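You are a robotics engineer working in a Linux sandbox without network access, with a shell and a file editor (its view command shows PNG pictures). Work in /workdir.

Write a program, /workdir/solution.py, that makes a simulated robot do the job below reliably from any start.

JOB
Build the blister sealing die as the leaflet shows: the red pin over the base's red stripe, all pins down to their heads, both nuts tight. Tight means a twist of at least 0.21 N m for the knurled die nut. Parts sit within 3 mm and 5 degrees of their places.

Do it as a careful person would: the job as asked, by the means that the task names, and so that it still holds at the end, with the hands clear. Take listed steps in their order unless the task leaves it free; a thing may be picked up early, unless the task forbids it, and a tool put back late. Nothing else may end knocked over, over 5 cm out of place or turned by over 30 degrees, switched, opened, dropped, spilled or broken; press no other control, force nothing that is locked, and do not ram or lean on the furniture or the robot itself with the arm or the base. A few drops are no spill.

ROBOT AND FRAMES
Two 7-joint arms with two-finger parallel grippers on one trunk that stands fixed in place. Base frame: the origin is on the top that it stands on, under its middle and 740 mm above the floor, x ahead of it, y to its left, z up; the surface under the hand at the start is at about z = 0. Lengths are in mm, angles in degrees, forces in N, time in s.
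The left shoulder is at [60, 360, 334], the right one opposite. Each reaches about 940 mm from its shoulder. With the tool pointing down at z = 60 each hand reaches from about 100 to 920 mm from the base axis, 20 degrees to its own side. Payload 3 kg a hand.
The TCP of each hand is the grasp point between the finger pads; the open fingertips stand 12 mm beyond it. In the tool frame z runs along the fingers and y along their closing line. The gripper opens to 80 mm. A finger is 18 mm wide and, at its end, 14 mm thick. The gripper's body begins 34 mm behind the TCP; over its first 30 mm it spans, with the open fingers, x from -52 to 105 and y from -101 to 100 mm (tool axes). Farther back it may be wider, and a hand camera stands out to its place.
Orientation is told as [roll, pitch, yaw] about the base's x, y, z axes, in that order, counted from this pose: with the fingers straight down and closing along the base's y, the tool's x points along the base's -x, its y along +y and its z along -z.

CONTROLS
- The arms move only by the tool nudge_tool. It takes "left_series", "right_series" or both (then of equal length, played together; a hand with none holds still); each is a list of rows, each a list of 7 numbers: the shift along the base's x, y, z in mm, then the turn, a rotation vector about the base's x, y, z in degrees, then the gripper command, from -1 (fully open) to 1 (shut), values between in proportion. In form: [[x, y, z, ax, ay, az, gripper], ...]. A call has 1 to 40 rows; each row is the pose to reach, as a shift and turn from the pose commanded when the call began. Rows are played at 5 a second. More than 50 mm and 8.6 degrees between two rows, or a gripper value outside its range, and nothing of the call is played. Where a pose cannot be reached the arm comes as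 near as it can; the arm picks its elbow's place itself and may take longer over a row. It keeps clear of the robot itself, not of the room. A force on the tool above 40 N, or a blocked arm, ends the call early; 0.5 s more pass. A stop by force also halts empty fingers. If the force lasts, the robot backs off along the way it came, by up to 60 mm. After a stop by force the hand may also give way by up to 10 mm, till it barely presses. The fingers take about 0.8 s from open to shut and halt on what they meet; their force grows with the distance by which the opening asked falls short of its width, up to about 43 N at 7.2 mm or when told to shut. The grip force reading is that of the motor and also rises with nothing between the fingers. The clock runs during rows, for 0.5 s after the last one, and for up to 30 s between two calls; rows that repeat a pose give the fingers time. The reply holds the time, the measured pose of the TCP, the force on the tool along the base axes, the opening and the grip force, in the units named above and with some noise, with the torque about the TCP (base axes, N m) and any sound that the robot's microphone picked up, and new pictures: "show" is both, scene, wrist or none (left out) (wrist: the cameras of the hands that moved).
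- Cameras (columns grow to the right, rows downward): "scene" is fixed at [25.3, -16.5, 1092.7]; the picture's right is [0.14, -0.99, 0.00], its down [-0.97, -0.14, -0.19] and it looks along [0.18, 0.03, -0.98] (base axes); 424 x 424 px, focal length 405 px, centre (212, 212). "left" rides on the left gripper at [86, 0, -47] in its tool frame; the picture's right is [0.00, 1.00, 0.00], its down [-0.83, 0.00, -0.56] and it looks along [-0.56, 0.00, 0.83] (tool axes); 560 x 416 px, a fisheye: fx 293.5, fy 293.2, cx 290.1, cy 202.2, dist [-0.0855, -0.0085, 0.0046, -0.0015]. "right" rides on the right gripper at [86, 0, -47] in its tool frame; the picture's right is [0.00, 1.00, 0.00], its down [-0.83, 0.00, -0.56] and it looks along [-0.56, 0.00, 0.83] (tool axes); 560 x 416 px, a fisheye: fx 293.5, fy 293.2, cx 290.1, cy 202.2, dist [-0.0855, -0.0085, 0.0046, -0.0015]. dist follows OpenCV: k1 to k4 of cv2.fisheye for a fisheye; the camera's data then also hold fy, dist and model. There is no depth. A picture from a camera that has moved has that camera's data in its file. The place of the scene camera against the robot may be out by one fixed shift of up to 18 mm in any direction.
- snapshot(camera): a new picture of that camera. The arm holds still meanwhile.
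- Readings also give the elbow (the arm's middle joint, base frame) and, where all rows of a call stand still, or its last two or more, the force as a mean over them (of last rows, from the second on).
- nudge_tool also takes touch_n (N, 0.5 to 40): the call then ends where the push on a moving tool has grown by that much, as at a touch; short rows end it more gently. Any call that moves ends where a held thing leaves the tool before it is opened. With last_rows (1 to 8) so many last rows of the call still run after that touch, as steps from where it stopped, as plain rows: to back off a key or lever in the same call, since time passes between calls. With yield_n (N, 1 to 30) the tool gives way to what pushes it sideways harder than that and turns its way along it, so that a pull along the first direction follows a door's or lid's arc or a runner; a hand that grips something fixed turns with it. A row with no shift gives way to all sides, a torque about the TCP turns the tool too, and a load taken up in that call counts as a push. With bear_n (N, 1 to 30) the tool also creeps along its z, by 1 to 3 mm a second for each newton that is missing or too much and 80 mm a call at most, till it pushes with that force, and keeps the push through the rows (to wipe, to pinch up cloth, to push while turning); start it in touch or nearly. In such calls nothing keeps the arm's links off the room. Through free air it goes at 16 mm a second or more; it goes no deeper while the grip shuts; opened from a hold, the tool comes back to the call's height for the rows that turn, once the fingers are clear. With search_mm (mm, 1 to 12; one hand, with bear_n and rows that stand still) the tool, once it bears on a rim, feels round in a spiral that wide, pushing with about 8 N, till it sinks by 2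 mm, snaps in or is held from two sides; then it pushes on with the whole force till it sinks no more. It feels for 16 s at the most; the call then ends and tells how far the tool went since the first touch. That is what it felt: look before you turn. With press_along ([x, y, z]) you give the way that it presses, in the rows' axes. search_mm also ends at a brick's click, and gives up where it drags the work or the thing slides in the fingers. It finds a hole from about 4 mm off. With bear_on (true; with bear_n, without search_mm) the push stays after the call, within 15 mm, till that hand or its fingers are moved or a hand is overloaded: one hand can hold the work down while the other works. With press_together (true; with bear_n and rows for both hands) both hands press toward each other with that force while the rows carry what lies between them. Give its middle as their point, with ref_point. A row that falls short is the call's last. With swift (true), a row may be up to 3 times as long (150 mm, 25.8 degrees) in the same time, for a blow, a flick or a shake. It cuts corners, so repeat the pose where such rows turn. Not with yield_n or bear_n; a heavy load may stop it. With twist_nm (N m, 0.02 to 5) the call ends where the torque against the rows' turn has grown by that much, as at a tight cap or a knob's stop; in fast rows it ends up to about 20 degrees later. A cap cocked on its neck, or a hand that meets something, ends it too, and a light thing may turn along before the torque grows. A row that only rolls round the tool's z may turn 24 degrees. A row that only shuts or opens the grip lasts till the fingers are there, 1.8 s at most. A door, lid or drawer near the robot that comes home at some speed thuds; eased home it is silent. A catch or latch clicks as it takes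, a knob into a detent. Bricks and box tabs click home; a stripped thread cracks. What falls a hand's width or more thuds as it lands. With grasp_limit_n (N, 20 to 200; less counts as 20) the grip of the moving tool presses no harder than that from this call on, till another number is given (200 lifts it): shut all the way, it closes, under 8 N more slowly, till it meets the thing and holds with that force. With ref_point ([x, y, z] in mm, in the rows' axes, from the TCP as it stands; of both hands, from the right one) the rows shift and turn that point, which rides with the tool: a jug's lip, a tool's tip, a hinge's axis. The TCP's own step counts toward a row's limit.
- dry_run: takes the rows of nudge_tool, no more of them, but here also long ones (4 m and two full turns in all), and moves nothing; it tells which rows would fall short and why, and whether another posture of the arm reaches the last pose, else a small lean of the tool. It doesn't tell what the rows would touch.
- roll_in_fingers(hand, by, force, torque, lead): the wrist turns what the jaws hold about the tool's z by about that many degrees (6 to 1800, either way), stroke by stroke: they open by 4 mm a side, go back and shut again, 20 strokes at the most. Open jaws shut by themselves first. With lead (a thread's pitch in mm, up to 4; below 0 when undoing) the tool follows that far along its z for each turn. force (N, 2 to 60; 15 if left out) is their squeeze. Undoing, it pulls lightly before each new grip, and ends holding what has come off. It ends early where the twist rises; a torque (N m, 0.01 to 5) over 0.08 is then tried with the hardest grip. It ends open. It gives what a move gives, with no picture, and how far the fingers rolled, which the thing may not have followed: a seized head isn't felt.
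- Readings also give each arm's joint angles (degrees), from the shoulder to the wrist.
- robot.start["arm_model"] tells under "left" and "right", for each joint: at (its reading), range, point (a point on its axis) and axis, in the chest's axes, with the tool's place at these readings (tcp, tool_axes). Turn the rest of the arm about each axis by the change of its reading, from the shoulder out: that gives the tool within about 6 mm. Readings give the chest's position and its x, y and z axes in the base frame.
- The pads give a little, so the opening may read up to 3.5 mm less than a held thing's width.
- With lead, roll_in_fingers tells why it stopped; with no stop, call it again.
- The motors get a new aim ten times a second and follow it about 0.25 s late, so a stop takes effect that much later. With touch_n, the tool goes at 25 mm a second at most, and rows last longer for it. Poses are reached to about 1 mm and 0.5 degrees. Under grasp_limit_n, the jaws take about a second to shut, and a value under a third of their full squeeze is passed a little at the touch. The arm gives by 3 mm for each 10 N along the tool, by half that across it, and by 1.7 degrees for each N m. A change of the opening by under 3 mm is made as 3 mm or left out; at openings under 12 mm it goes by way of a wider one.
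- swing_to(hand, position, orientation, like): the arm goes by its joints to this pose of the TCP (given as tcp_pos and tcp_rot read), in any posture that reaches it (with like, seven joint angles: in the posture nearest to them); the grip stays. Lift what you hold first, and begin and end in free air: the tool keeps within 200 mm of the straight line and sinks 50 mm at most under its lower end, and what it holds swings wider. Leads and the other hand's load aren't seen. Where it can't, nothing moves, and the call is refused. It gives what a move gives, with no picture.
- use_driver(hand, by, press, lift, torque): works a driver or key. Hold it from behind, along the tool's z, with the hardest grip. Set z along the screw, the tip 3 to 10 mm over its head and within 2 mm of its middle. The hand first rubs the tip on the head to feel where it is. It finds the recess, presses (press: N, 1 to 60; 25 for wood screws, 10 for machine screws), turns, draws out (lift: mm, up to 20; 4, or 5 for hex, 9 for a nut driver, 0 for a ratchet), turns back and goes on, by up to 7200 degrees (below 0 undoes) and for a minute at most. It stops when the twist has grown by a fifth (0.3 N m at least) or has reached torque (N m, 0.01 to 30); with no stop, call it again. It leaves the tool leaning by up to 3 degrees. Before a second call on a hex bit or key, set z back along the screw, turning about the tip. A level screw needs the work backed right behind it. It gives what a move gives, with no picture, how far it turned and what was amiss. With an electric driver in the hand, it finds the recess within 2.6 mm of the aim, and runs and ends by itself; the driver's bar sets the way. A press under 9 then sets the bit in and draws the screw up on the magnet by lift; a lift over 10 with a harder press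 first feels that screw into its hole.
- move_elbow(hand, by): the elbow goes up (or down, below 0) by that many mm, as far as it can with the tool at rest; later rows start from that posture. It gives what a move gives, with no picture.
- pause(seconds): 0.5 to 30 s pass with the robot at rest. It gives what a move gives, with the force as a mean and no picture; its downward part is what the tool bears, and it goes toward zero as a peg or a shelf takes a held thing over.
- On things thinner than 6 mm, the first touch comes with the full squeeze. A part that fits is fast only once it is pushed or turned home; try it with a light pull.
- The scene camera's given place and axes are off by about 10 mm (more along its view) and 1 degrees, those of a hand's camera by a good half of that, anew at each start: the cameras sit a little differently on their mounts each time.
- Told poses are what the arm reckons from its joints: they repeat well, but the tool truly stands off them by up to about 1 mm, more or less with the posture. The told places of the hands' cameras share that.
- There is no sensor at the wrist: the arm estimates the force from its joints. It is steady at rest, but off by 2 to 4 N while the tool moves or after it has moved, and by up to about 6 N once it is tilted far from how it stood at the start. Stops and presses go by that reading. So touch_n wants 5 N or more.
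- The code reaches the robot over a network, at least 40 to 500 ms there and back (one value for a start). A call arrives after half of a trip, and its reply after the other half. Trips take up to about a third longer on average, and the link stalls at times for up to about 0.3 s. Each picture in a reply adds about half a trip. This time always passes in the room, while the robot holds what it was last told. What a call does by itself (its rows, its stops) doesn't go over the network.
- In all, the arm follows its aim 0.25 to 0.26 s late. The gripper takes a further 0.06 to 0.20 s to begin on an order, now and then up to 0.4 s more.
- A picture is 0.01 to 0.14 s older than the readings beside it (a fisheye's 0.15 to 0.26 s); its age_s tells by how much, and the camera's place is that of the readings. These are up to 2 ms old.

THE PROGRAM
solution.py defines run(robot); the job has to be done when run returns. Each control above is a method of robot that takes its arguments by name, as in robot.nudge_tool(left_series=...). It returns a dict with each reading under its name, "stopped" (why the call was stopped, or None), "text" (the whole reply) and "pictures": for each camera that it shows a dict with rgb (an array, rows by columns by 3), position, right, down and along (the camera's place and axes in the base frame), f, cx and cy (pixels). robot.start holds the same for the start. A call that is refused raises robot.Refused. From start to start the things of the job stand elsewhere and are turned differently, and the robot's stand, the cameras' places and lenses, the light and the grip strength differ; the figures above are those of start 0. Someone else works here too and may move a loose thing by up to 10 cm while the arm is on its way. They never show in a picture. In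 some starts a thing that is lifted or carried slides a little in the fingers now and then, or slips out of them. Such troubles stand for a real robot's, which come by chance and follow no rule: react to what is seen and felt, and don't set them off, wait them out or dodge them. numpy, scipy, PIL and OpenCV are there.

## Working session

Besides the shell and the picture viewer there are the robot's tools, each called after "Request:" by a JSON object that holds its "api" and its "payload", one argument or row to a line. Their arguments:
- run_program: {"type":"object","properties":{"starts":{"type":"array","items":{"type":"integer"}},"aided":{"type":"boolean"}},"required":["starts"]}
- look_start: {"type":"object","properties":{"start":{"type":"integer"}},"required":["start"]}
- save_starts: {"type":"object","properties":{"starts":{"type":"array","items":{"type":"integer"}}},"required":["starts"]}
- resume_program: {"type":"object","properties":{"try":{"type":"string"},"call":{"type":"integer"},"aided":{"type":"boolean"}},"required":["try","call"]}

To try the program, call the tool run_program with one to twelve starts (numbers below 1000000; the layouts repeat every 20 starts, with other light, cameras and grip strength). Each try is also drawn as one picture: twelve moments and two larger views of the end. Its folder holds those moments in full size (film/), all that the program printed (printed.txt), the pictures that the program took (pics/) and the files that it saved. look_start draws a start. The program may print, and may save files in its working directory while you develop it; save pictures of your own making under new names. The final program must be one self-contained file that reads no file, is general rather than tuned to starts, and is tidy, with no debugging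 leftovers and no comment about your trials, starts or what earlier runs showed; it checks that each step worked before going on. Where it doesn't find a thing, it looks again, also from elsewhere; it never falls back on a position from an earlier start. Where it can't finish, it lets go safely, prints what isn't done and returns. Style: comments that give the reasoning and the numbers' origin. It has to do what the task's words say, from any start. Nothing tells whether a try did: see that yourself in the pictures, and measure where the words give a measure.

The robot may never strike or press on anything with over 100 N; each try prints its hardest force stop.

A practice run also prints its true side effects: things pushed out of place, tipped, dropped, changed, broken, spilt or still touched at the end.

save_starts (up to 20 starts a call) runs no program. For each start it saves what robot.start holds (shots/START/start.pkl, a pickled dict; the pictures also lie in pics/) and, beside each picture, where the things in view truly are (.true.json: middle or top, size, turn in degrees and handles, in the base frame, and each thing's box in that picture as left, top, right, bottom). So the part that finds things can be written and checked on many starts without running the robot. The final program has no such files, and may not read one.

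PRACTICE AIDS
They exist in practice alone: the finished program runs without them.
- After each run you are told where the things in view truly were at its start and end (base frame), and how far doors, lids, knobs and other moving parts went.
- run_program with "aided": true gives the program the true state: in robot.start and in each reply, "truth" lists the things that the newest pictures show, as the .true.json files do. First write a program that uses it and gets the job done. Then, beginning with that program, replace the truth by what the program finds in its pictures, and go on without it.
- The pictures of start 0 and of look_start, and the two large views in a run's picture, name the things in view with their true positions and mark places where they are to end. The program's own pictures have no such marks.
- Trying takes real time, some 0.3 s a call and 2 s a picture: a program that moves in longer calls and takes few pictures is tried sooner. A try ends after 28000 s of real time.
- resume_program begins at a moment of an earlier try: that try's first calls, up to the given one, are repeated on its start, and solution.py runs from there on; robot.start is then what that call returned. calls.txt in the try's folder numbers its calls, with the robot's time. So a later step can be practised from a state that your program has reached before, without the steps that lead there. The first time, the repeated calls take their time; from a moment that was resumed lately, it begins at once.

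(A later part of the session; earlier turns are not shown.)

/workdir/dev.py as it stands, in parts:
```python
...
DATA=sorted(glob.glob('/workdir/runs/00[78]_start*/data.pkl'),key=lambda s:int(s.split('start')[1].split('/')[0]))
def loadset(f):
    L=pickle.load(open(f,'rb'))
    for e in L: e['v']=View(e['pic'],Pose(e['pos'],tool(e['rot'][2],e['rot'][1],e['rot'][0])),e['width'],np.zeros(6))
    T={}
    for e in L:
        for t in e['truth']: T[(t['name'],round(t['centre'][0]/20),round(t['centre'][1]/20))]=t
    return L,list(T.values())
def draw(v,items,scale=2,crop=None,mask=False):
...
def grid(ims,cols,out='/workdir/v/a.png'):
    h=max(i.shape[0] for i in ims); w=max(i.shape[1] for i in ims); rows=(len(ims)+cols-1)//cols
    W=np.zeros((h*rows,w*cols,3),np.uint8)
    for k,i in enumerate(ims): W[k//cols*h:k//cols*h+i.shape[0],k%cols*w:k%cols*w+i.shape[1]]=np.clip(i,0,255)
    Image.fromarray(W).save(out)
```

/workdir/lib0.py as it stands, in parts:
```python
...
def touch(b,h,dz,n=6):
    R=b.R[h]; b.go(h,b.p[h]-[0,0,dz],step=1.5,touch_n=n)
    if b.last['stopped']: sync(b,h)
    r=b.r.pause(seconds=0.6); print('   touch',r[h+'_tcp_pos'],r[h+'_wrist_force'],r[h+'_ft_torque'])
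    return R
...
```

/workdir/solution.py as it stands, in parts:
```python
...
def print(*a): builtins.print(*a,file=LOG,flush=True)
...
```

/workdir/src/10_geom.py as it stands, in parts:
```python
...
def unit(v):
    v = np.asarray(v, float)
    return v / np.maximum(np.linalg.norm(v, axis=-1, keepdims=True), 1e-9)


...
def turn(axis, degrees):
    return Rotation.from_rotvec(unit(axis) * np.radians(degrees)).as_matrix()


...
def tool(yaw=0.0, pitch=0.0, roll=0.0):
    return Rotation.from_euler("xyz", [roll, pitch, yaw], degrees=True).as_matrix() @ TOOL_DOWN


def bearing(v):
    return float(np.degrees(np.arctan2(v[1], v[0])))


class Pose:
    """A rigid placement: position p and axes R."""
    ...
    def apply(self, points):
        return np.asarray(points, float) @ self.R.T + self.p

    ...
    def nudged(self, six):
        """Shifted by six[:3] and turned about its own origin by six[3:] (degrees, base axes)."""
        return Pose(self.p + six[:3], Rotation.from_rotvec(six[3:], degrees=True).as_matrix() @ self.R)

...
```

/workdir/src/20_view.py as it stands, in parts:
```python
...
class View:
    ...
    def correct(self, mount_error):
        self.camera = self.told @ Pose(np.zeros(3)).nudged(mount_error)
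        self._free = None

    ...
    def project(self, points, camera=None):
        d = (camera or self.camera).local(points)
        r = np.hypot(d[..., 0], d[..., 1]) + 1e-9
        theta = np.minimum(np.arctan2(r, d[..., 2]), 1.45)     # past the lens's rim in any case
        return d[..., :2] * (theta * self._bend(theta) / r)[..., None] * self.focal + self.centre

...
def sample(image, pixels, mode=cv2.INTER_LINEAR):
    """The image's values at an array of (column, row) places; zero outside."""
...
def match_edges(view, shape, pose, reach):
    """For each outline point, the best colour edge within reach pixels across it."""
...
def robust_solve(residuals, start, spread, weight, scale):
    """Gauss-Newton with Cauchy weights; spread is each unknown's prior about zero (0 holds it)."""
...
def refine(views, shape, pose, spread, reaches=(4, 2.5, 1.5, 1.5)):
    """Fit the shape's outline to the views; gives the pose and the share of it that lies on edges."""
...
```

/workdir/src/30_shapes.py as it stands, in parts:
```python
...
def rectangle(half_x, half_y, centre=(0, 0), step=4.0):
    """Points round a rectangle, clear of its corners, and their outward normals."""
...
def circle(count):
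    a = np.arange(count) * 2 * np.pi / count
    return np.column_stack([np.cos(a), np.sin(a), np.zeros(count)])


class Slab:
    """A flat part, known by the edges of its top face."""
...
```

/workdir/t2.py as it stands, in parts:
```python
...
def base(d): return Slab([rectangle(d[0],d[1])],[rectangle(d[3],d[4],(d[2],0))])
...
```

```bash
cd /workdir; cat >> src/30_shapes.py <<'EOF'
# All sizes were measured in rectified hand-camera pictures and checked by touch.
BASE_TOP = 12.0
STUD_X, STRIPE_X = 118.0, 70.8
BASE = Slab([rectangle(139.3, 59.3)], [rectangle(8, 50, (STRIPE_X, 0))])
EOF
cat > src/40_calib.py <<'EOF'
def calibrate(views, base):
    """The camera's error on its mount (shift, turn) and the base's pose, from views all round it."""
    spread = vec([6] * 3, [0.7] * 3, 20, 20, 1.0, 0, 0, 5)     # mount errors as the data sheet tells
    x = np.zeros(12)
    for reach in (18, 12, 8, 5, 3, 2, 1.5):
        for view in views:
            view.correct(x[:6])
        matches = [match_edges(v, BASE, base.nudged(x[6:]), reach) for v in views]

        def residuals(x):
            pose, error = base.nudged(x[6:]), Pose(np.zeros(3)).nudged(x[:6])
            return np.concatenate([((v.project(pose.apply(points), v.told @ error) - target) * normals).sum(1)
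                                   for v, (points, target, normals, _) in zip(views, matches)])

        x = robust_solve(residuals, x, spread, np.concatenate([m[3] for m in matches]), 0.3 * reach)
    return x[:6], base.nudged(x[6:]), float(np.mean(np.abs(residuals(x)) < 0.8))


EOF
cat >> dev.py <<'EOF'
def calset(f):
    L,T=loadset(f); pl=[t for t in T if 'cavity' in t['name']][0]; B={}
    P0=Pose([pl['centre'][0]+20,pl['centre'][1]-335,12],turn(UP,-90))
    for h in ('left','right'):
        V=[e['v'] for e in L if e['hand']==h and e['tag'] in('cal',)]
        x,B[h],q=calibrate(V,P0); B[h+'x']=x; B[h+'q']=q
        for e in L:
            if e['hand']==h: e['v'].correct(x)
    B['true']=P0
    return L,T,B
EOF
cat > t3.py <<'EOF'
exec(open('dev.py').read())
ims=[];ref=None
for f in DATA:
    L,T,B=calset(f)
    for h in ('left','right'):
        y,z=np.meshgrid(np.arange(-70,70,.2),np.arange(20,-25,-.2))
        st=[]
        for e in L:
            if e['hand']==h:
                v=e['v']; P=np.dstack([np.full_like(y,9),y+np.sign(y)*(e['width']-80)/2,z]); st.append(sample(v.rgb,v.project(v.tool.apply(P)),cv2.INTER_CUBIC))
        im=np.median(st,0).astype(np.uint8)
        g=im.astype(np.float32).mean(2); g=g/np.percentile(g,95)
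        # white side strip of each finger: inner edge (pad boundary) and tip
        prof=g[60:110].mean(0); d=np.gradient(ndimage.gaussian_filter1d(prof,2))
        def pk(d,a,b):
            i=a+np.argmax(d[a:b]); return i+0.5*(d[i-1]-d[i+1])/(d[i-1]-2*d[i]+d[i+1])
        yl=-70+.2*pk(-d,80,135); yr=-70+.2*pk(d,565,620)
        zs=[]
        for c in (int((yl-2+70)/.2),int((yr+2+70)/.2)):
            p=np.gradient(ndimage.gaussian_filter1d(im[:,c-3:c+4,2].astype(float).mean(1),2)); zs.append(20-.2*pk(p,10,70))
        print(f[-18:-9],h[0],B[h+'x'],'base',B[h].p-B['true'].p,round(B[h+'q'],2),'| finger mid %.2f half %.2f tip %.2f %.2f'%((yl+yr)/2,(yr-yl)/2,*zs))
        ims.append(np.hstack([im[:,:200],im[:,-200:]]))
grid(ims[:8],4)
EOF
python3 t3.py
```

```text
07_start0 l [ 3.67  2.33  1.71 -0.13 -0.05  0.45] base [-0.89  0.43  1.01] 0.96 | finger mid 0.16 half 49.59 tip 8.77 9.05
07_start0 r [-0.4  -0.55 -4.03 -0.86  0.06 -0.41] base [-0.36  0.82  0.62] 0.95 | finger mid 1.08 half 49.65 tip 8.75 9.74
08_start1 l [-0.03 -1.95 -0.29 -0.29  0.28  0.35] base [-0.94  0.44  0.26] 0.97 | finger mid -0.12 half 49.41 tip 9.30 9.42
08_start1 r [ 0.3   1.25 -4.92 -0.33  0.02  0.19] base [-0.18  1.03  0.05] 0.95 | finger mid 0.54 half 49.55 tip 10.16 10.13
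07_start2 l [-2.05 -1.09 -0.39 -0.41 -0.63 -0.15] base [-1.09  1.07  1.17] 0.96 | finger mid -0.15 half 49.97 tip 9.57 9.77
07_start2 r [ 1.63  0.8  -0.38 -0.75  0.47  0.25] base [-0.05  0.4   0.33] 0.97 | finger mid 0.43 half 49.53 tip 9.88 10.73
08_start4 l [ 3.59  1.8   7.77 -0.32  0.11  0.49] base [-0.95  0.86  1.02] 0.97 | finger mid 0.29 half 49.87 tip 9.00 9.20
08_start4 r [ 4.92 -2.91  2.79 -0.26 -0.22  0.15] base [-0.48  1.27 -0.23] 0.93 | finger mid 0.95 half 49.28 tip 10.24 11.54
08_start7 l [-2.12 -2.26 10.24  0.11 -0.16  0.02] base [0.63 0.76 1.63] 0.95 | finger mid 0.63 half 48.96 tip 8.04 7.41
08_start7 r [ 1.09 -1.09 -3.32  0.05  0.13  0.56] base [0.35 0.25 0.94] 0.95 | finger mid -0.22 half 49.44 tip 9.26 10.53
8_start10 l [-7.62  4.65  8.66 -0.22 -0.34 -0.22] base [-0.13 -0.41  1.19] 0.95 | finger mid -1.08 half 48.80 tip 7.88 7.44
8_start10 r [ 0.83 -3.43  5.76 -0.34 -0.32  0.5 ] base [-1.02  0.17  0.79] 0.95 | finger mid -0.19 half 49.59 tip 10.06 9.67
8_start12 l [ 0.03 -1.    2.63 -0.56  0.3  -0.53] base [-0.44  1.5   0.21] 0.95 | finger mid 1.15 half 49.58 tip 8.94 9.54
8_start12 r [-2.32 -4.3   1.01 -0.04  0.19 -0.13] base [-0.22  1.29  0.01] 0.96 | finger mid 0.50 half 49.69 tip 10.39 14.23
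8_start13 l [-0.12 -5.61  3.01 -0.47  0.25  0.1 ] base [-0.84  0.36  0.58] 0.95 | finger mid -0.69 half 49.50 tip 9.08 9.37
8_start13 r [ 2.43  1.48 -7.37  0.11 -0.86 -0.35] base [-0.85  0.52  0.71] 0.96 | finger mid -0.17 half 49.89 tip 10.04 10.27
```

View /workdir/v/a.png

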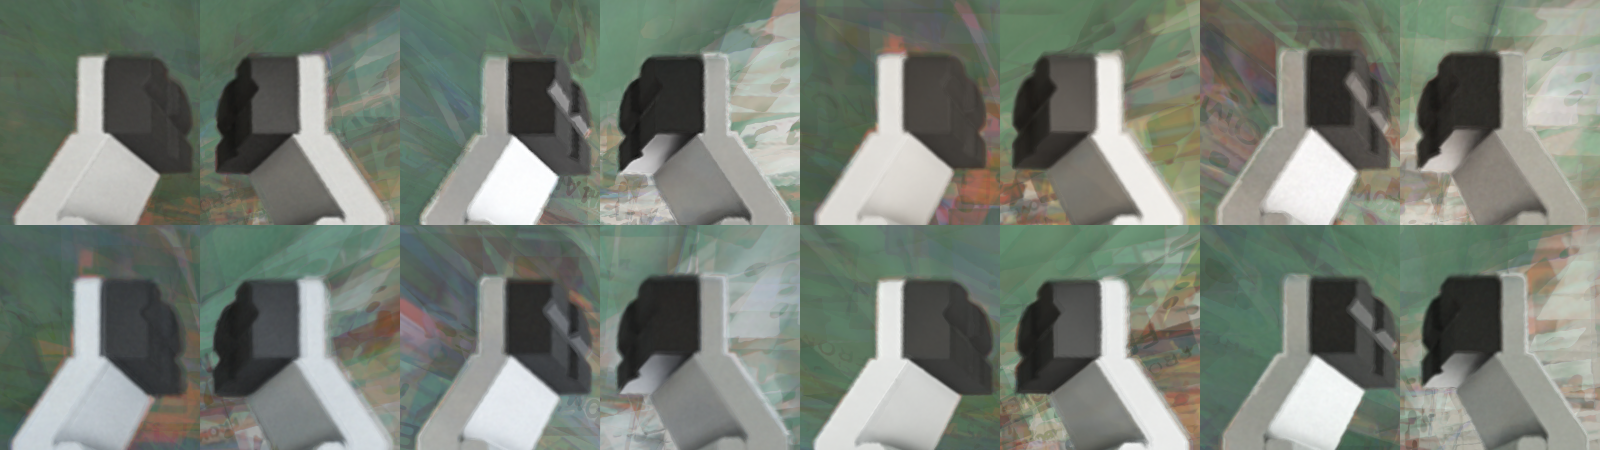

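```bash
cd /workdir; cat >> src/30_shapes.py <<'EOF'
BRASS_HOLES = [(-40.0, 44.0), (40.0, 44.0), (0.0, -44.0)]
RED_HOLE = (STRIPE_X, 0.0)
STUD_HOLES = [(-STUD_X, 0.0), (STUD_X, 0.0)]
HOLE_R = 4.5
PLATE_HALF, WINDOW_HALF = (135.0, 56.0), (60.0, 19.0)


def hole_rim(centre):
    ring = circle(24)
    return vec(centre, 0) + HOLE_R * ring, -ring


def plate_shape():
    window, inward = rectangle(*WINDOW_HALF, step=3.0)
    holes = [hole_rim(c) for c in BRASS_HOLES + STUD_HOLES + [RED_HOLE]]
    return Slab([rectangle(*PLATE_HALF), (window, -inward)] + holes)


PLATE = plate_shape()


class Turned:
    """A part of round section: its profile as (height, radius) from foot to top, and its bore."""

    def __init__(self, profile, bore=0.0, lowest=-np.inf):
        self.z, self.r = np.array(profile, float).T
        self.bore, self.lowest = bore, lowest
        self.height, self.radius = self.z[-1], self.r.max()
        slope = unit(np.column_stack([np.diff(self.z), -np.diff(self.r)]))
        self.faces = np.vstack([[0, -1], slope, [0, 1]])      # outward (radial, axial) normals

    def outline(self, eye):
        ring = circle(int(16 + 3 * self.radius))
        around = np.cross(UP, ring)
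        points, tangents = [], []
        for k, (z, r) in enumerate(zip(self.z, self.r)):
            rim = ring * r + z * UP
            facing = [((ring * nr + nz * UP) * (eye - rim)).sum(1) > 0 for nr, nz in self.faces[k:k + 2]]
            keep = facing[0] != facing[1]
            if k in (0, len(self.z) - 1) and facing[k > 0][0] and self.bore:      # an end face shows
                keep[:] = True
                points.append(ring[::2] * self.bore + z * UP)
                tangents.append(around[::2])
            points.append(rim[keep])
            tangents.append(around[keep])
        for k, (nr, nz) in enumerate(self.faces[1:-1]):
            cosine = (self.r[k] * nr - nz * (eye[2] - self.z[k])) / max(nr * np.hypot(*eye[:2]), 1e-6)
            if abs(cosine) < 1:
                share = np.arange(0.5, self.z[k + 1] - self.z[k], 1.0)[:, None] / (self.z[k + 1] - self.z[k])
                for side in (-1, 1):
                    out = turn(UP, bearing(eye) + side * np.degrees(np.arccos(cosine)))[:, 0]
                    a, b = (out * self.r[i] + self.z[i] * UP for i in (k, k + 1))
                    points.append(a + share * (b - a))
                    tangents.append(np.tile(unit(b - a), (len(share), 1)))
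        points, tangents = np.vstack(points), np.vstack(tangents)
        # Leave out what the part itself hides.
        way = points[:, None] + unit(eye - points)[:, None] * np.arange(1.0, 36, 1.5)[:, None]
        inside = np.hypot(way[..., 0], way[..., 1]) < np.interp(way[..., 2], self.z, self.r, 0, 0) - 0.15
        keep = ~inside.any(1) & (points[:, 2] >= self.lowest)
        return points[keep], tangents[keep]


PIN = Turned([(0, 2.0), (3, 3.9), (16, 3.9), (16.01, 6.0), (34, 6.0), (36, 4.5)])
SPACER = Turned([(0, 10.5), (28, 10.5)], bore=4.5)
NUT = Turned([(0, 14.3), (16, 14.3)], bore=4.0)
STUD = Turned([(0, 4.0), (59, 4.0), (60, 3.0)])
EOF
cat > t4.py <<'EOF'
exec(open('dev.py').read())
ims=[]
for f in DATA[:4]:
    L,T,B=calset(f)
    for tag in ('stud','pin','tray'):
        E=[e for e in L if e['tag']==tag]
        for k in range(0,len(E),2):
            if tag!='tray' and k>0: continue
            V=[e['v'] for e in E[k:k+2]]; xy=V[1].tool.p[:2]
            S,z={'stud':(STUD,12),'pin':(PIN,0),'tray':((SPACER,NUT)[k//2%2],4)}[tag]
            P,q=refine(V,S,Pose([*xy,z+.7]),[2,2,2,0,0,0],(6,4,2.5,1.5,1.5))
            print(f[-18:-9],tag,P.p-[*xy,z],round(q,2))
            if f in DATA[:2]:
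                ims+= [draw(V[0],[(S,P)],4,400),draw(V[1],[(S,P)],4,400)]
grid(ims,4)
EOF
python3 t4.py
```

```text
07_start0 stud [ 0.84 -0.91  0.91] 0.08
07_start0 pin [-0.16 -0.23  1.42] 0.74
07_start0 tray [-1.51 -0.64  2.84] 0.51
07_start0 tray [-1.33 -0.93  2.39] 0.4
08_start1 stud [1.27 1.27 0.66] 0.05
08_start1 pin [ 0.06 -0.68  0.64] 0.79
08_start1 tray [-0.95 -0.57  1.61] 0.52
08_start1 tray [-0.89 -0.8   1.28] 0.43
07_start2 stud [0.12 0.01 1.06] 0.11
07_start2 pin [0.06 0.52 1.32] 0.86
07_start2 tray [ 0.44 -1.39  2.16] 0.56
07_start2 tray [-0.13 -0.53  1.53] 0.4
08_start4 stud [0.37 0.24 0.7 ] 0.02
08_start4 pin [0.04 0.27 0.92] 0.71
08_start4 tray [-1.19 -0.54  1.74] 0.5
08_start4 tray [-1.12 -0.3   1.37] 0.43
```

View /workdir/v/a.png

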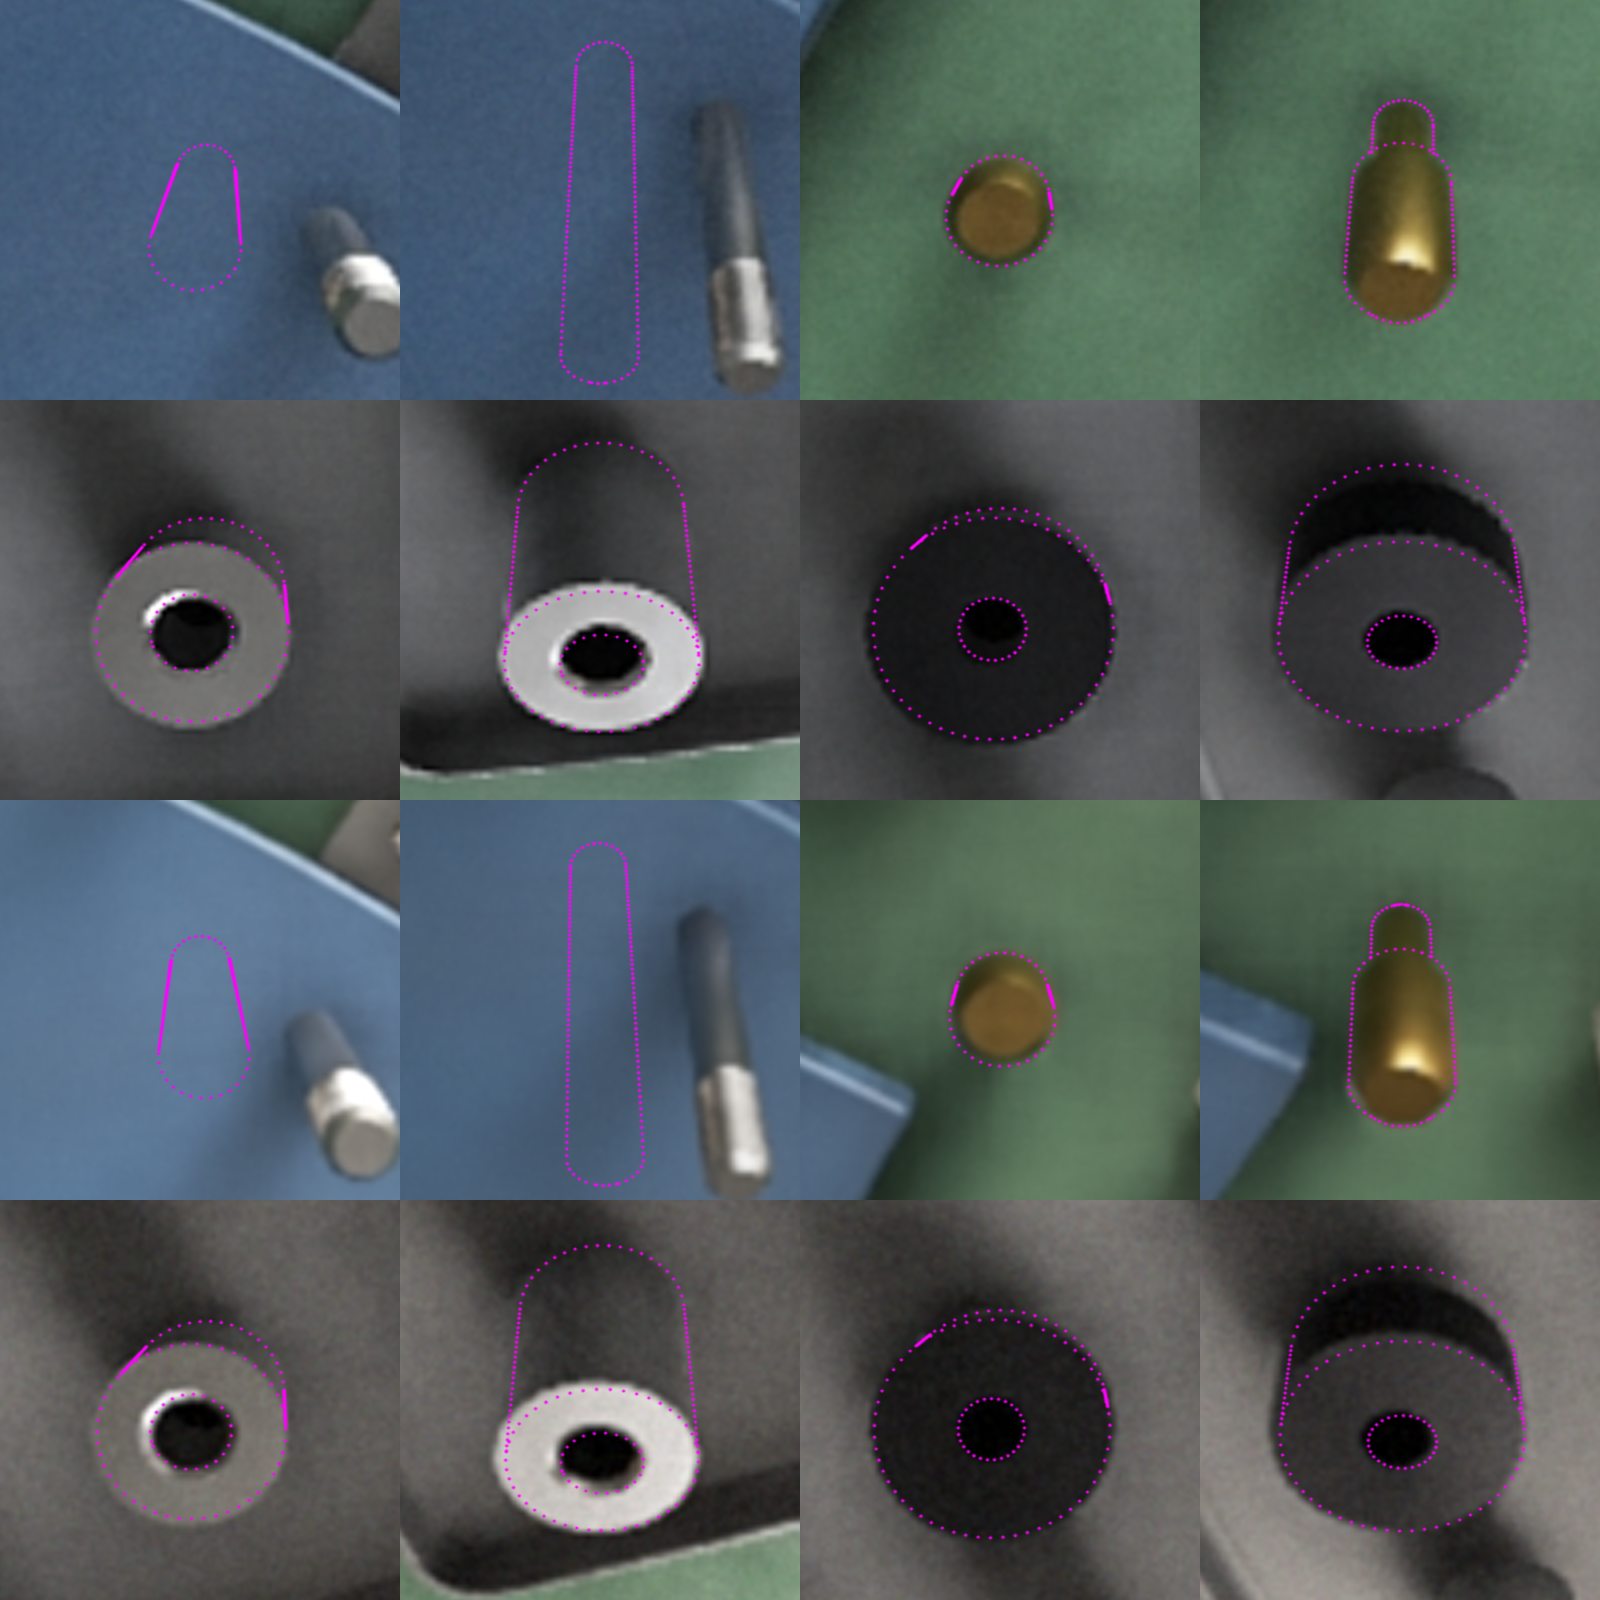

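```bash
cd /workdir && ls && wc -l src/*.py dev.py lib0.py kin0.py
```

```text
camlib.py
dev.py
kin0.py
lib0.py
mont.py
pics
runs
shots
solution.py
src
start0
t1.py
t2.py
t3.py
t4.py
v
    7 src/00_head.py
   90 src/10_geom.py
  151 src/20_view.py
  103 src/30_shapes.py
   18 src/40_calib.py
   39 dev.py
   40 lib0.py
   31 kin0.py
  479 total
```

```bash
cd /workdir && cat src/00_head.py src/10_geom.py src/20_view.py
```

```text
import itertools

import cv2
import numpy as np
from scipy import ndimage
from scipy.spatial.transform import Rotation

# ------------------------------------------------------------------ geometry

UP = np.array([0.0, 0.0, 1.0])
TOOL_DOWN = np.diag([-1.0, 1.0, -1.0])     # the tool's axes at roll = pitch = yaw = 0


def vec(*parts):
    return np.hstack(parts).astype(float)


def unit(v):
    v = np.asarray(v, float)
    return v / np.maximum(np.linalg.norm(v, axis=-1, keepdims=True), 1e-9)


def length(v):
    return float(np.linalg.norm(v))


def turn(axis, degrees):
    return Rotation.from_rotvec(unit(axis) * np.radians(degrees)).as_matrix()


def turn_between(a, b):
    """Rotation vector (degrees, base axes) that takes orientation a to orientation b."""
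    return Rotation.from_matrix(b @ a.T).as_rotvec(degrees=True)


def angle(a, b):
    return float(np.degrees(np.arccos(np.clip(unit(a) @ unit(b), -1, 1))))


def shortest_turn(a, b):
    """The smallest rotation that takes direction a to direction b."""
    axis = np.cross(a, b)
    if length(axis) < 1e-6:
        axis = np.cross(a, [0.3, 0.9, 0.1])
    return turn(axis, angle(a, b))


def tool(yaw=0.0, pitch=0.0, roll=0.0):
    return Rotation.from_euler("xyz", [roll, pitch, yaw], degrees=True).as_matrix() @ TOOL_DOWN


def bearing(v):
    return float(np.degrees(np.arctan2(v[1], v[0])))


class Pose:
    """A rigid placement: position p and axes R."""

    def __init__(self, p, R=None):
        self.p = np.array(p, float)
        self.R = np.eye(3) if R is None else np.array(R, float)

    def __matmul__(self, other):
        return Pose(self.R @ other.p + self.p, self.R @ other.R)

    def inverse(self):
        return Pose(-self.R.T @ self.p, self.R.T)

    def apply(self, points):
        return np.asarray(points, float) @ self.R.T + self.p

    def local(self, points):
        return (np.asarray(points, float) - self.p) @ self.R

    def shifted(self, shift):
        return Pose(self.p + shift, self.R)

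    def raised(self, dz):
        return self.shifted(dz * UP)

    def nudged(self, six):
        """Shifted by six[:3] and turned about its own origin by six[3:] (degrees, base axes)."""
        return Pose(self.p + six[:3], Rotation.from_rotvec(six[3:], degrees=True).as_matrix() @ self.R)

    @property
    def axis(self):
        return self.R[:, 2]

    @property
    def tilt(self):
        return angle(self.axis, UP)


def box_corners(low, high):
    return np.array(list(itertools.product(*zip(low, high))), float)


# ------------------------------------------------------------------ pictures

TIP = 12.5          # the fingertips beyond the TCP (12 by the data sheet, plus the pads' rim)


class View:
    """A hand camera's picture, with the camera's place corrected by its hand's calibration."""

    def __init__(self, picture, tool_pose, opening, mount_error):
        self.rgb = np.asarray(picture["rgb"])
        self.image = cv2.GaussianBlur(self.rgb.astype(np.float32), (0, 0), 0.6)
        axes = np.column_stack([picture["right"], picture["down"], picture["along"]])
        self.told = Pose(picture["position"], Rotation.from_matrix(axes).as_matrix())
        self.focal = vec(picture["f"], picture.get("fy", picture["f"]))
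        self.centre = vec(picture["cx"], picture["cy"])
        self.dist = np.asarray(picture["dist"], float)
        self.tool, self.opening = tool_pose, opening
        self.correct(mount_error)

    def correct(self, mount_error):
        self.camera = self.told @ Pose(np.zeros(3)).nudged(mount_error)
        self._free = None

    def _bend(self, theta):
        k, t2 = self.dist, theta * theta
        return 1 + t2 * (k[0] + t2 * (k[1] + t2 * (k[2] + t2 * k[3])))

    def project(self, points, camera=None):
        d = (camera or self.camera).local(points)
        r = np.hypot(d[..., 0], d[..., 1]) + 1e-9
        theta = np.minimum(np.arctan2(r, d[..., 2]), 1.45)     # past the lens's rim in any case
        return d[..., :2] * (theta * self._bend(theta) / r)[..., None] * self.focal + self.centre

    def rays(self, pixels):
        d = (np.asarray(pixels, float) - self.centre) / self.focal
        bent = np.linalg.norm(d, axis=-1, keepdims=True) + 1e-9
        theta = bent
        for _ in range(12):
            theta = np.minimum(bent / self._bend(theta), 1.45)
        return np.concatenate([d / bent * np.sin(theta), np.cos(theta)], -1) @ self.camera.R.T

    def on_level(self, pixels, z):
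        """Where the pixels' rays meet the level plane at height z."""
        rays = self.rays(pixels)
        return self.camera.p + rays * ((z - self.camera.p[2]) / np.minimum(rays[..., 2:], -0.02))

    @property
    def free(self):
        """Mask of the pixels that show the room: not the lens's dark rim, the palm or the fingers."""
        if self._free is None:
            mask = np.zeros(self.rgb.shape[:2], np.uint8)
            cv2.circle(mask, tuple(int(c) for c in self.centre), int(0.94 * self.focal[0]), 1, -1)
            palm = np.array([[24, y, -33] for y in range(-110, 111, 10)], float)
            edge = self.project(self.tool.apply(palm))
            cv2.fillPoly(mask, [np.int32(np.vstack([edge, [[900, 900], [-300, 900]]]))], 0)
            for side in (-1, 1):
                y = self.opening / 2
                for low, high in (((-10, y - 0.5, -9), (10, y + 15.5, TIP + 1)),
                                  ((-12, y + 5, -36), (12, y + 29, -7))):
                    corners = self.project(self.tool.apply(box_corners(low, high) * [1, side, 1]))
                    cv2.fillConvexPoly(mask, cv2.convexHull(np.int32(corners)), 0)
            self._free = cv2.erode(mask, np.ones((5, 5), np.uint8), borderValue=0)
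        return self._free

    def sees(self, pixels):
        return sample(self.free, pixels, cv2.INTER_NEAREST) > 0

    def plan(self, low, high, z, step):
        """The level plane at height z seen from straight above: colours, validity, coordinates."""
        x, y = np.meshgrid(np.arange(low[0], high[0], step), np.arange(low[1], high[1], step), indexing="ij")
        points = np.dstack([x, y, np.full_like(x, z, dtype=float)])
        pixels = self.project(points)
        return sample(self.image, pixels), self.sees(pixels), points


def sample(image, pixels, mode=cv2.INTER_LINEAR):
    """The image's values at an array of (column, row) places; zero outside."""
    pixels = np.asarray(pixels, np.float32)
    flat = pixels.reshape(-1, 2)
    padded = np.vstack([flat, np.zeros((1000 - len(flat) % 1000, 2), np.float32)])    # remap limits the sides
    values = cv2.remap(image, padded.reshape(-1, 1000, 2), None, mode)
    return values.reshape(len(padded), -1)[:len(flat)].reshape(pixels.shape[:-1] + image.shape[2:])


def edge_strength(view, pixels, normals, offsets):
    """Colour change per pixel across each outline point, at even offsets along its normal."""
    step = offsets[1] - offsets[0]
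    span = np.r_[offsets[0] - step, offsets, offsets[-1] + step]
    along = normals[:, ::-1] * [1, -1]
    line = pixels[:, None] + normals[:, None] * span[None, :, None]
    colour = sum(sample(view.image, line + s * along[:, None]) for s in (-0.8, 0, 0.8)) / 3
    return np.linalg.norm(colour[:, 2:] - colour[:, :-2], axis=2) / (2 * step)


def outline_in(view, shape, pose):
    """The shape's outline points that are in view: points (shape's frame), pixels, normals."""
    points, tangents = shape.outline(pose.local(view.camera.p))
    pixels = view.project(pose.apply(points))
    along = unit(view.project(pose.apply(points + 0.2 * tangents)) - pixels)
    seen = view.sees(pixels)
    return points[seen], pixels[seen], (along[:, ::-1] * [1, -1])[seen]


def match_edges(view, shape, pose, reach):
    """For each outline point, the best colour edge within reach pixels across it."""
    points, pixels, normals = outline_in(view, shape, pose)
    offsets = np.arange(-reach - 0.5, reach + 0.6, 0.5)
    strength = edge_strength(view, pixels, normals, offsets)
    inner = strength[:, 1:-1]
    peak = (inner >= strength[:, :-2]) & (inner > strength[:, 2:])
    # The root keeps a glint nearby from outbidding a fainter edge at the expected place.
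    merit = peak * np.sqrt(inner) * np.exp(-0.5 * (offsets[1:-1] / (0.8 * reach)) ** 2)
    best = merit.argmax(1) + 1
    rows = np.arange(len(points))
    before, top, after = (strength[rows, best + k] for k in (-1, 0, 1))
    shift = offsets[best] + 0.25 * (before - after) / np.minimum(before - 2 * top + after, -1e-6)
    weight = (merit.max(1, initial=0) > 0) * np.clip((top - 2.0) / 8.0, 0, 1)     # grain gives about 2
    return points, pixels + normals * np.clip(shift, -reach, reach)[:, None], normals, weight


def robust_solve(residuals, start, spread, weight, scale):
    """Gauss-Newton with Cauchy weights; spread is each unknown's prior about zero (0 holds it)."""
    x, free = np.array(start, float), np.flatnonzero(spread)
    for _ in range(3):
        r = residuals(x)
        J = np.column_stack([(residuals(x + 0.01 * np.eye(len(x))[i]) - r) / 0.01 for i in free])
        # Neighbouring outline points err together, so each counts as good to a whole pixel.
        w = weight / (1 + (r / scale) ** 2)
        prior = 1 / spread[free] ** 2
        x[free] -= np.linalg.solve(J.T @ (J * w[:, None]) + np.diag(prior), J.T @ (w * r) + prior * x[free])
    return x


def refine(views, shape, pose, spread, reaches=(4, 2.5, 1.5, 1.5)):
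    """Fit the shape's outline to the views; gives the pose and the share of it that lies on edges."""
    spread, x = np.array(spread, float), np.zeros(6)
    for reach in reaches:
        matches = [match_edges(v, shape, pose.nudged(x), reach) for v in views]
        weight = np.concatenate([m[3] for m in matches])
        if len(weight) < 12:
            return pose, 0.0

        def residuals(six):
            moved = pose.nudged(six)
            return np.concatenate([((v.project(moved.apply(points)) - target) * normals).sum(1)
                                   for v, (points, target, normals, _) in zip(views, matches)])

        x = robust_solve(residuals, x, spread, weight, 0.3 * reach)
    return pose.nudged(x), float(np.mean(np.sqrt(weight) * (np.abs(residuals(x)) < 0.8)))
```

```bash
cd /workdir && cat src/30_shapes.py src/40_calib.py dev.py
```

```text
# ------------------------------------------------------------------ the parts' shapes
# Plates and base: x runs along the part toward the red pin's end, y across, z = 0 on the top face.

def rectangle(half_x, half_y, centre=(0, 0), step=4.0):
    """Points round a rectangle, clear of its corners, and their outward normals."""
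    points, normals = [], []
    for n in ((1, 0), (-1, 0), (0, 1), (0, -1)):
        out, run = (half_x, half_y) if n[0] else (half_y, half_x)
        for s in np.linspace(2 - run, run - 2, max(2, int(2 * run / step))):
            points.append(vec(centre, 0) + out * vec(n, 0) + s * vec(-n[1], n[0], 0))
            normals.append(vec(n, 0))
    return np.array(points), np.array(normals)


def circle(count):
    a = np.arange(count) * 2 * np.pi / count
    return np.column_stack([np.cos(a), np.sin(a), np.zeros(count)])


class Slab:
    """A flat part, known by the edges of its top face."""

    def __init__(self, rims, prints=()):
        self.points = np.vstack([p for p, _ in rims + list(prints)])
        self.normals = np.vstack([n for _, n in rims + list(prints)])
        self.printed = np.arange(len(self.points)) >= sum(len(p) for p, _ in rims)

    def outline(self, eye):
        # Where the wall below a rim shows, rim and wall are alike in colour; those rims are left out.
        keep = self.printed | ((unit(eye - self.points) * self.normals).sum(1) < 0.03)
        return self.points[keep], np.cross(UP, self.normals[keep])


# All sizes were measured in rectified hand-camera pictures and checked by touch.
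BASE_TOP = 12.0
STUD_X, STRIPE_X = 118.0, 70.8
BASE = Slab([rectangle(139.3, 59.3)], [rectangle(8, 50, (STRIPE_X, 0))])
BRASS_HOLES = [(-40.0, 44.0), (40.0, 44.0), (0.0, -44.0)]
RED_HOLE = (STRIPE_X, 0.0)
STUD_HOLES = [(-STUD_X, 0.0), (STUD_X, 0.0)]
HOLE_R = 4.5
PLATE_HALF, WINDOW_HALF = (135.0, 56.0), (60.0, 19.0)


def hole_rim(centre):
    ring = circle(24)
    return vec(centre, 0) + HOLE_R * ring, -ring


def plate_shape():
    window, inward = rectangle(*WINDOW_HALF, step=3.0)
    holes = [hole_rim(c) for c in BRASS_HOLES + STUD_HOLES + [RED_HOLE]]
    return Slab([rectangle(*PLATE_HALF), (window, -inward)] + holes)


PLATE = plate_shape()


class Turned:
    """A part of round section: its profile as (height, radius) from foot to top, and its bore."""

    def __init__(self, profile, bore=0.0, lowest=-np.inf):
        self.z, self.r = np.array(profile, float).T
        self.bore, self.lowest = bore, lowest
        self.height, self.radius = self.z[-1], self.r.max()
        slope = unit(np.column_stack([np.diff(self.z), -np.diff(self.r)]))
        self.faces = np.vstack([[0, -1], slope, [0, 1]])      # outward (radial, axial) normals

    def outline(self, eye):
        ring = circle(int(16 + 3 * self.radius))
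        around = np.cross(UP, ring)
        points, tangents = [], []
        for k, (z, r) in enumerate(zip(self.z, self.r)):
            rim = ring * r + z * UP
            facing = [((ring * nr + nz * UP) * (eye - rim)).sum(1) > 0 for nr, nz in self.faces[k:k + 2]]
            keep = facing[0] != facing[1]
            if k in (0, len(self.z) - 1) and facing[k > 0][0] and self.bore:      # an end face shows
                keep[:] = True
                points.append(ring[::2] * self.bore + z * UP)
                tangents.append(around[::2])
            points.append(rim[keep])
            tangents.append(around[keep])
        for k, (nr, nz) in enumerate(self.faces[1:-1]):
            cosine = (self.r[k] * nr - nz * (eye[2] - self.z[k])) / max(nr * np.hypot(*eye[:2]), 1e-6)
            if abs(cosine) < 1:
                share = np.arange(0.5, self.z[k + 1] - self.z[k], 1.0)[:, None] / (self.z[k + 1] - self.z[k])
                for side in (-1, 1):
                    out = turn(UP, bearing(eye) + side * np.degrees(np.arccos(cosine)))[:, 0]
                    a, b = (out * self.r[i] + self.z[i] * UP for i in (k, k + 1))
                    points.append(a + share * (b - a))
                    tangents.append(np.tile(unit(b - a), (len(share), 1)))
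        points, tangents = np.vstack(points), np.vstack(tangents)
        # Leave out what the part itself hides.
        way = points[:, None] + unit(eye - points)[:, None] * np.arange(1.0, 36, 1.5)[:, None]
        inside = np.hypot(way[..., 0], way[..., 1]) < np.interp(way[..., 2], self.z, self.r, 0, 0) - 0.15
        keep = ~inside.any(1) & (points[:, 2] >= self.lowest)
        return points[keep], tangents[keep]


PIN = Turned([(0, 2.0), (3, 3.9), (16, 3.9), (16.01, 6.0), (34, 6.0), (36, 4.5)])
SPACER = Turned([(0, 10.5), (28, 10.5)], bore=4.5)
NUT = Turned([(0, 14.3), (16, 14.3)], bore=4.0)
STUD = Turned([(0, 4.0), (59, 4.0), (60, 3.0)])
def calibrate(views, base):
    """The camera's error on its mount (shift, turn) and the base's pose, from views all round it."""
    spread = vec([6] * 3, [0.7] * 3, 20, 20, 1.0, 0, 0, 5)     # mount errors as the data sheet tells
    x = np.zeros(12)
    for reach in (18, 12, 8, 5, 3, 2, 1.5):
        for view in views:
            view.correct(x[:6])
        matches = [match_edges(v, BASE, base.nudged(x[6:]), reach) for v in views]

        def residuals(x):
            pose, error = base.nudged(x[6:]), Pose(np.zeros(3)).nudged(x[:6])
            return np.concatenate([((v.project(pose.apply(points), v.told @ error) - target) * normals).sum(1)
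                                   for v, (points, target, normals, _) in zip(views, matches)])

        x = robust_solve(residuals, x, spread, np.concatenate([m[3] for m in matches]), 0.3 * reach)
    return x[:6], base.nudged(x[6:]), float(np.mean(np.abs(residuals(x)) < 0.8))


import glob,pickle,sys,time
from PIL import Image
for f in sorted(glob.glob('/workdir/src/*.py')): exec(compile(open(f).read(),f,'exec'))
np.set_printoptions(suppress=True,linewidth=200,precision=2)
DATA=sorted(glob.glob('/workdir/runs/00[78]_start*/data.pkl'),key=lambda s:int(s.split('start')[1].split('/')[0]))
def loadset(f):
    L=pickle.load(open(f,'rb'))
    for e in L: e['v']=View(e['pic'],Pose(e['pos'],tool(e['rot'][2],e['rot'][1],e['rot'][0])),e['width'],np.zeros(6))
    T={}
    for e in L:
        for t in e['truth']: T[(t['name'],round(t['centre'][0]/20),round(t['centre'][1]/20))]=t
    return L,list(T.values())
def draw(v,items,scale=2,crop=None,mask=False):
    im=v.rgb.copy()
    if mask: im[v.free==0]//=2
    im=cv2.resize(im,None,fx=scale,fy=scale,interpolation=cv2.INTER_CUBIC)
    allp=[]
    for shape,pose in items:
        p,px,n=outline_in(v,shape,pose); allp.append(px)
        for u in px: cv2.circle(im,tuple(np.int32(((u+.5)*scale-.5)*8)),8,(255,0,255),-1,cv2.LINE_AA,3)
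    if crop:
        c=np.vstack(allp); c=(c.mean(0) if len(c) else np.array([280,200]))*scale
        im=cv2.getRectSubPix(im,(crop,crop),(float(int(c[0])),float(int(c[1]))))
    return im
def grid(ims,cols,out='/workdir/v/a.png'):
    h=max(i.shape[0] for i in ims); w=max(i.shape[1] for i in ims); rows=(len(ims)+cols-1)//cols
    W=np.zeros((h*rows,w*cols,3),np.uint8)
    for k,i in enumerate(ims): W[k//cols*h:k//cols*h+i.shape[0],k%cols*w:k%cols*w+i.shape[1]]=np.clip(i,0,255)
    Image.fromarray(W).save(out)
def calset(f):
    L,T=loadset(f); pl=[t for t in T if 'cavity' in t['name']][0]; B={}
    P0=Pose([pl['centre'][0]+20,pl['centre'][1]-335,12],turn(UP,-90))
    for h in ('left','right'):
        V=[e['v'] for e in L if e['hand']==h and e['tag'] in('cal',)]
        x,B[h],q=calibrate(V,P0); B[h+'x']=x; B[h+'q']=q
        for e in L:
            if e['hand']==h: e['v'].correct(x)
    B['true']=P0
    return L,T,B
```

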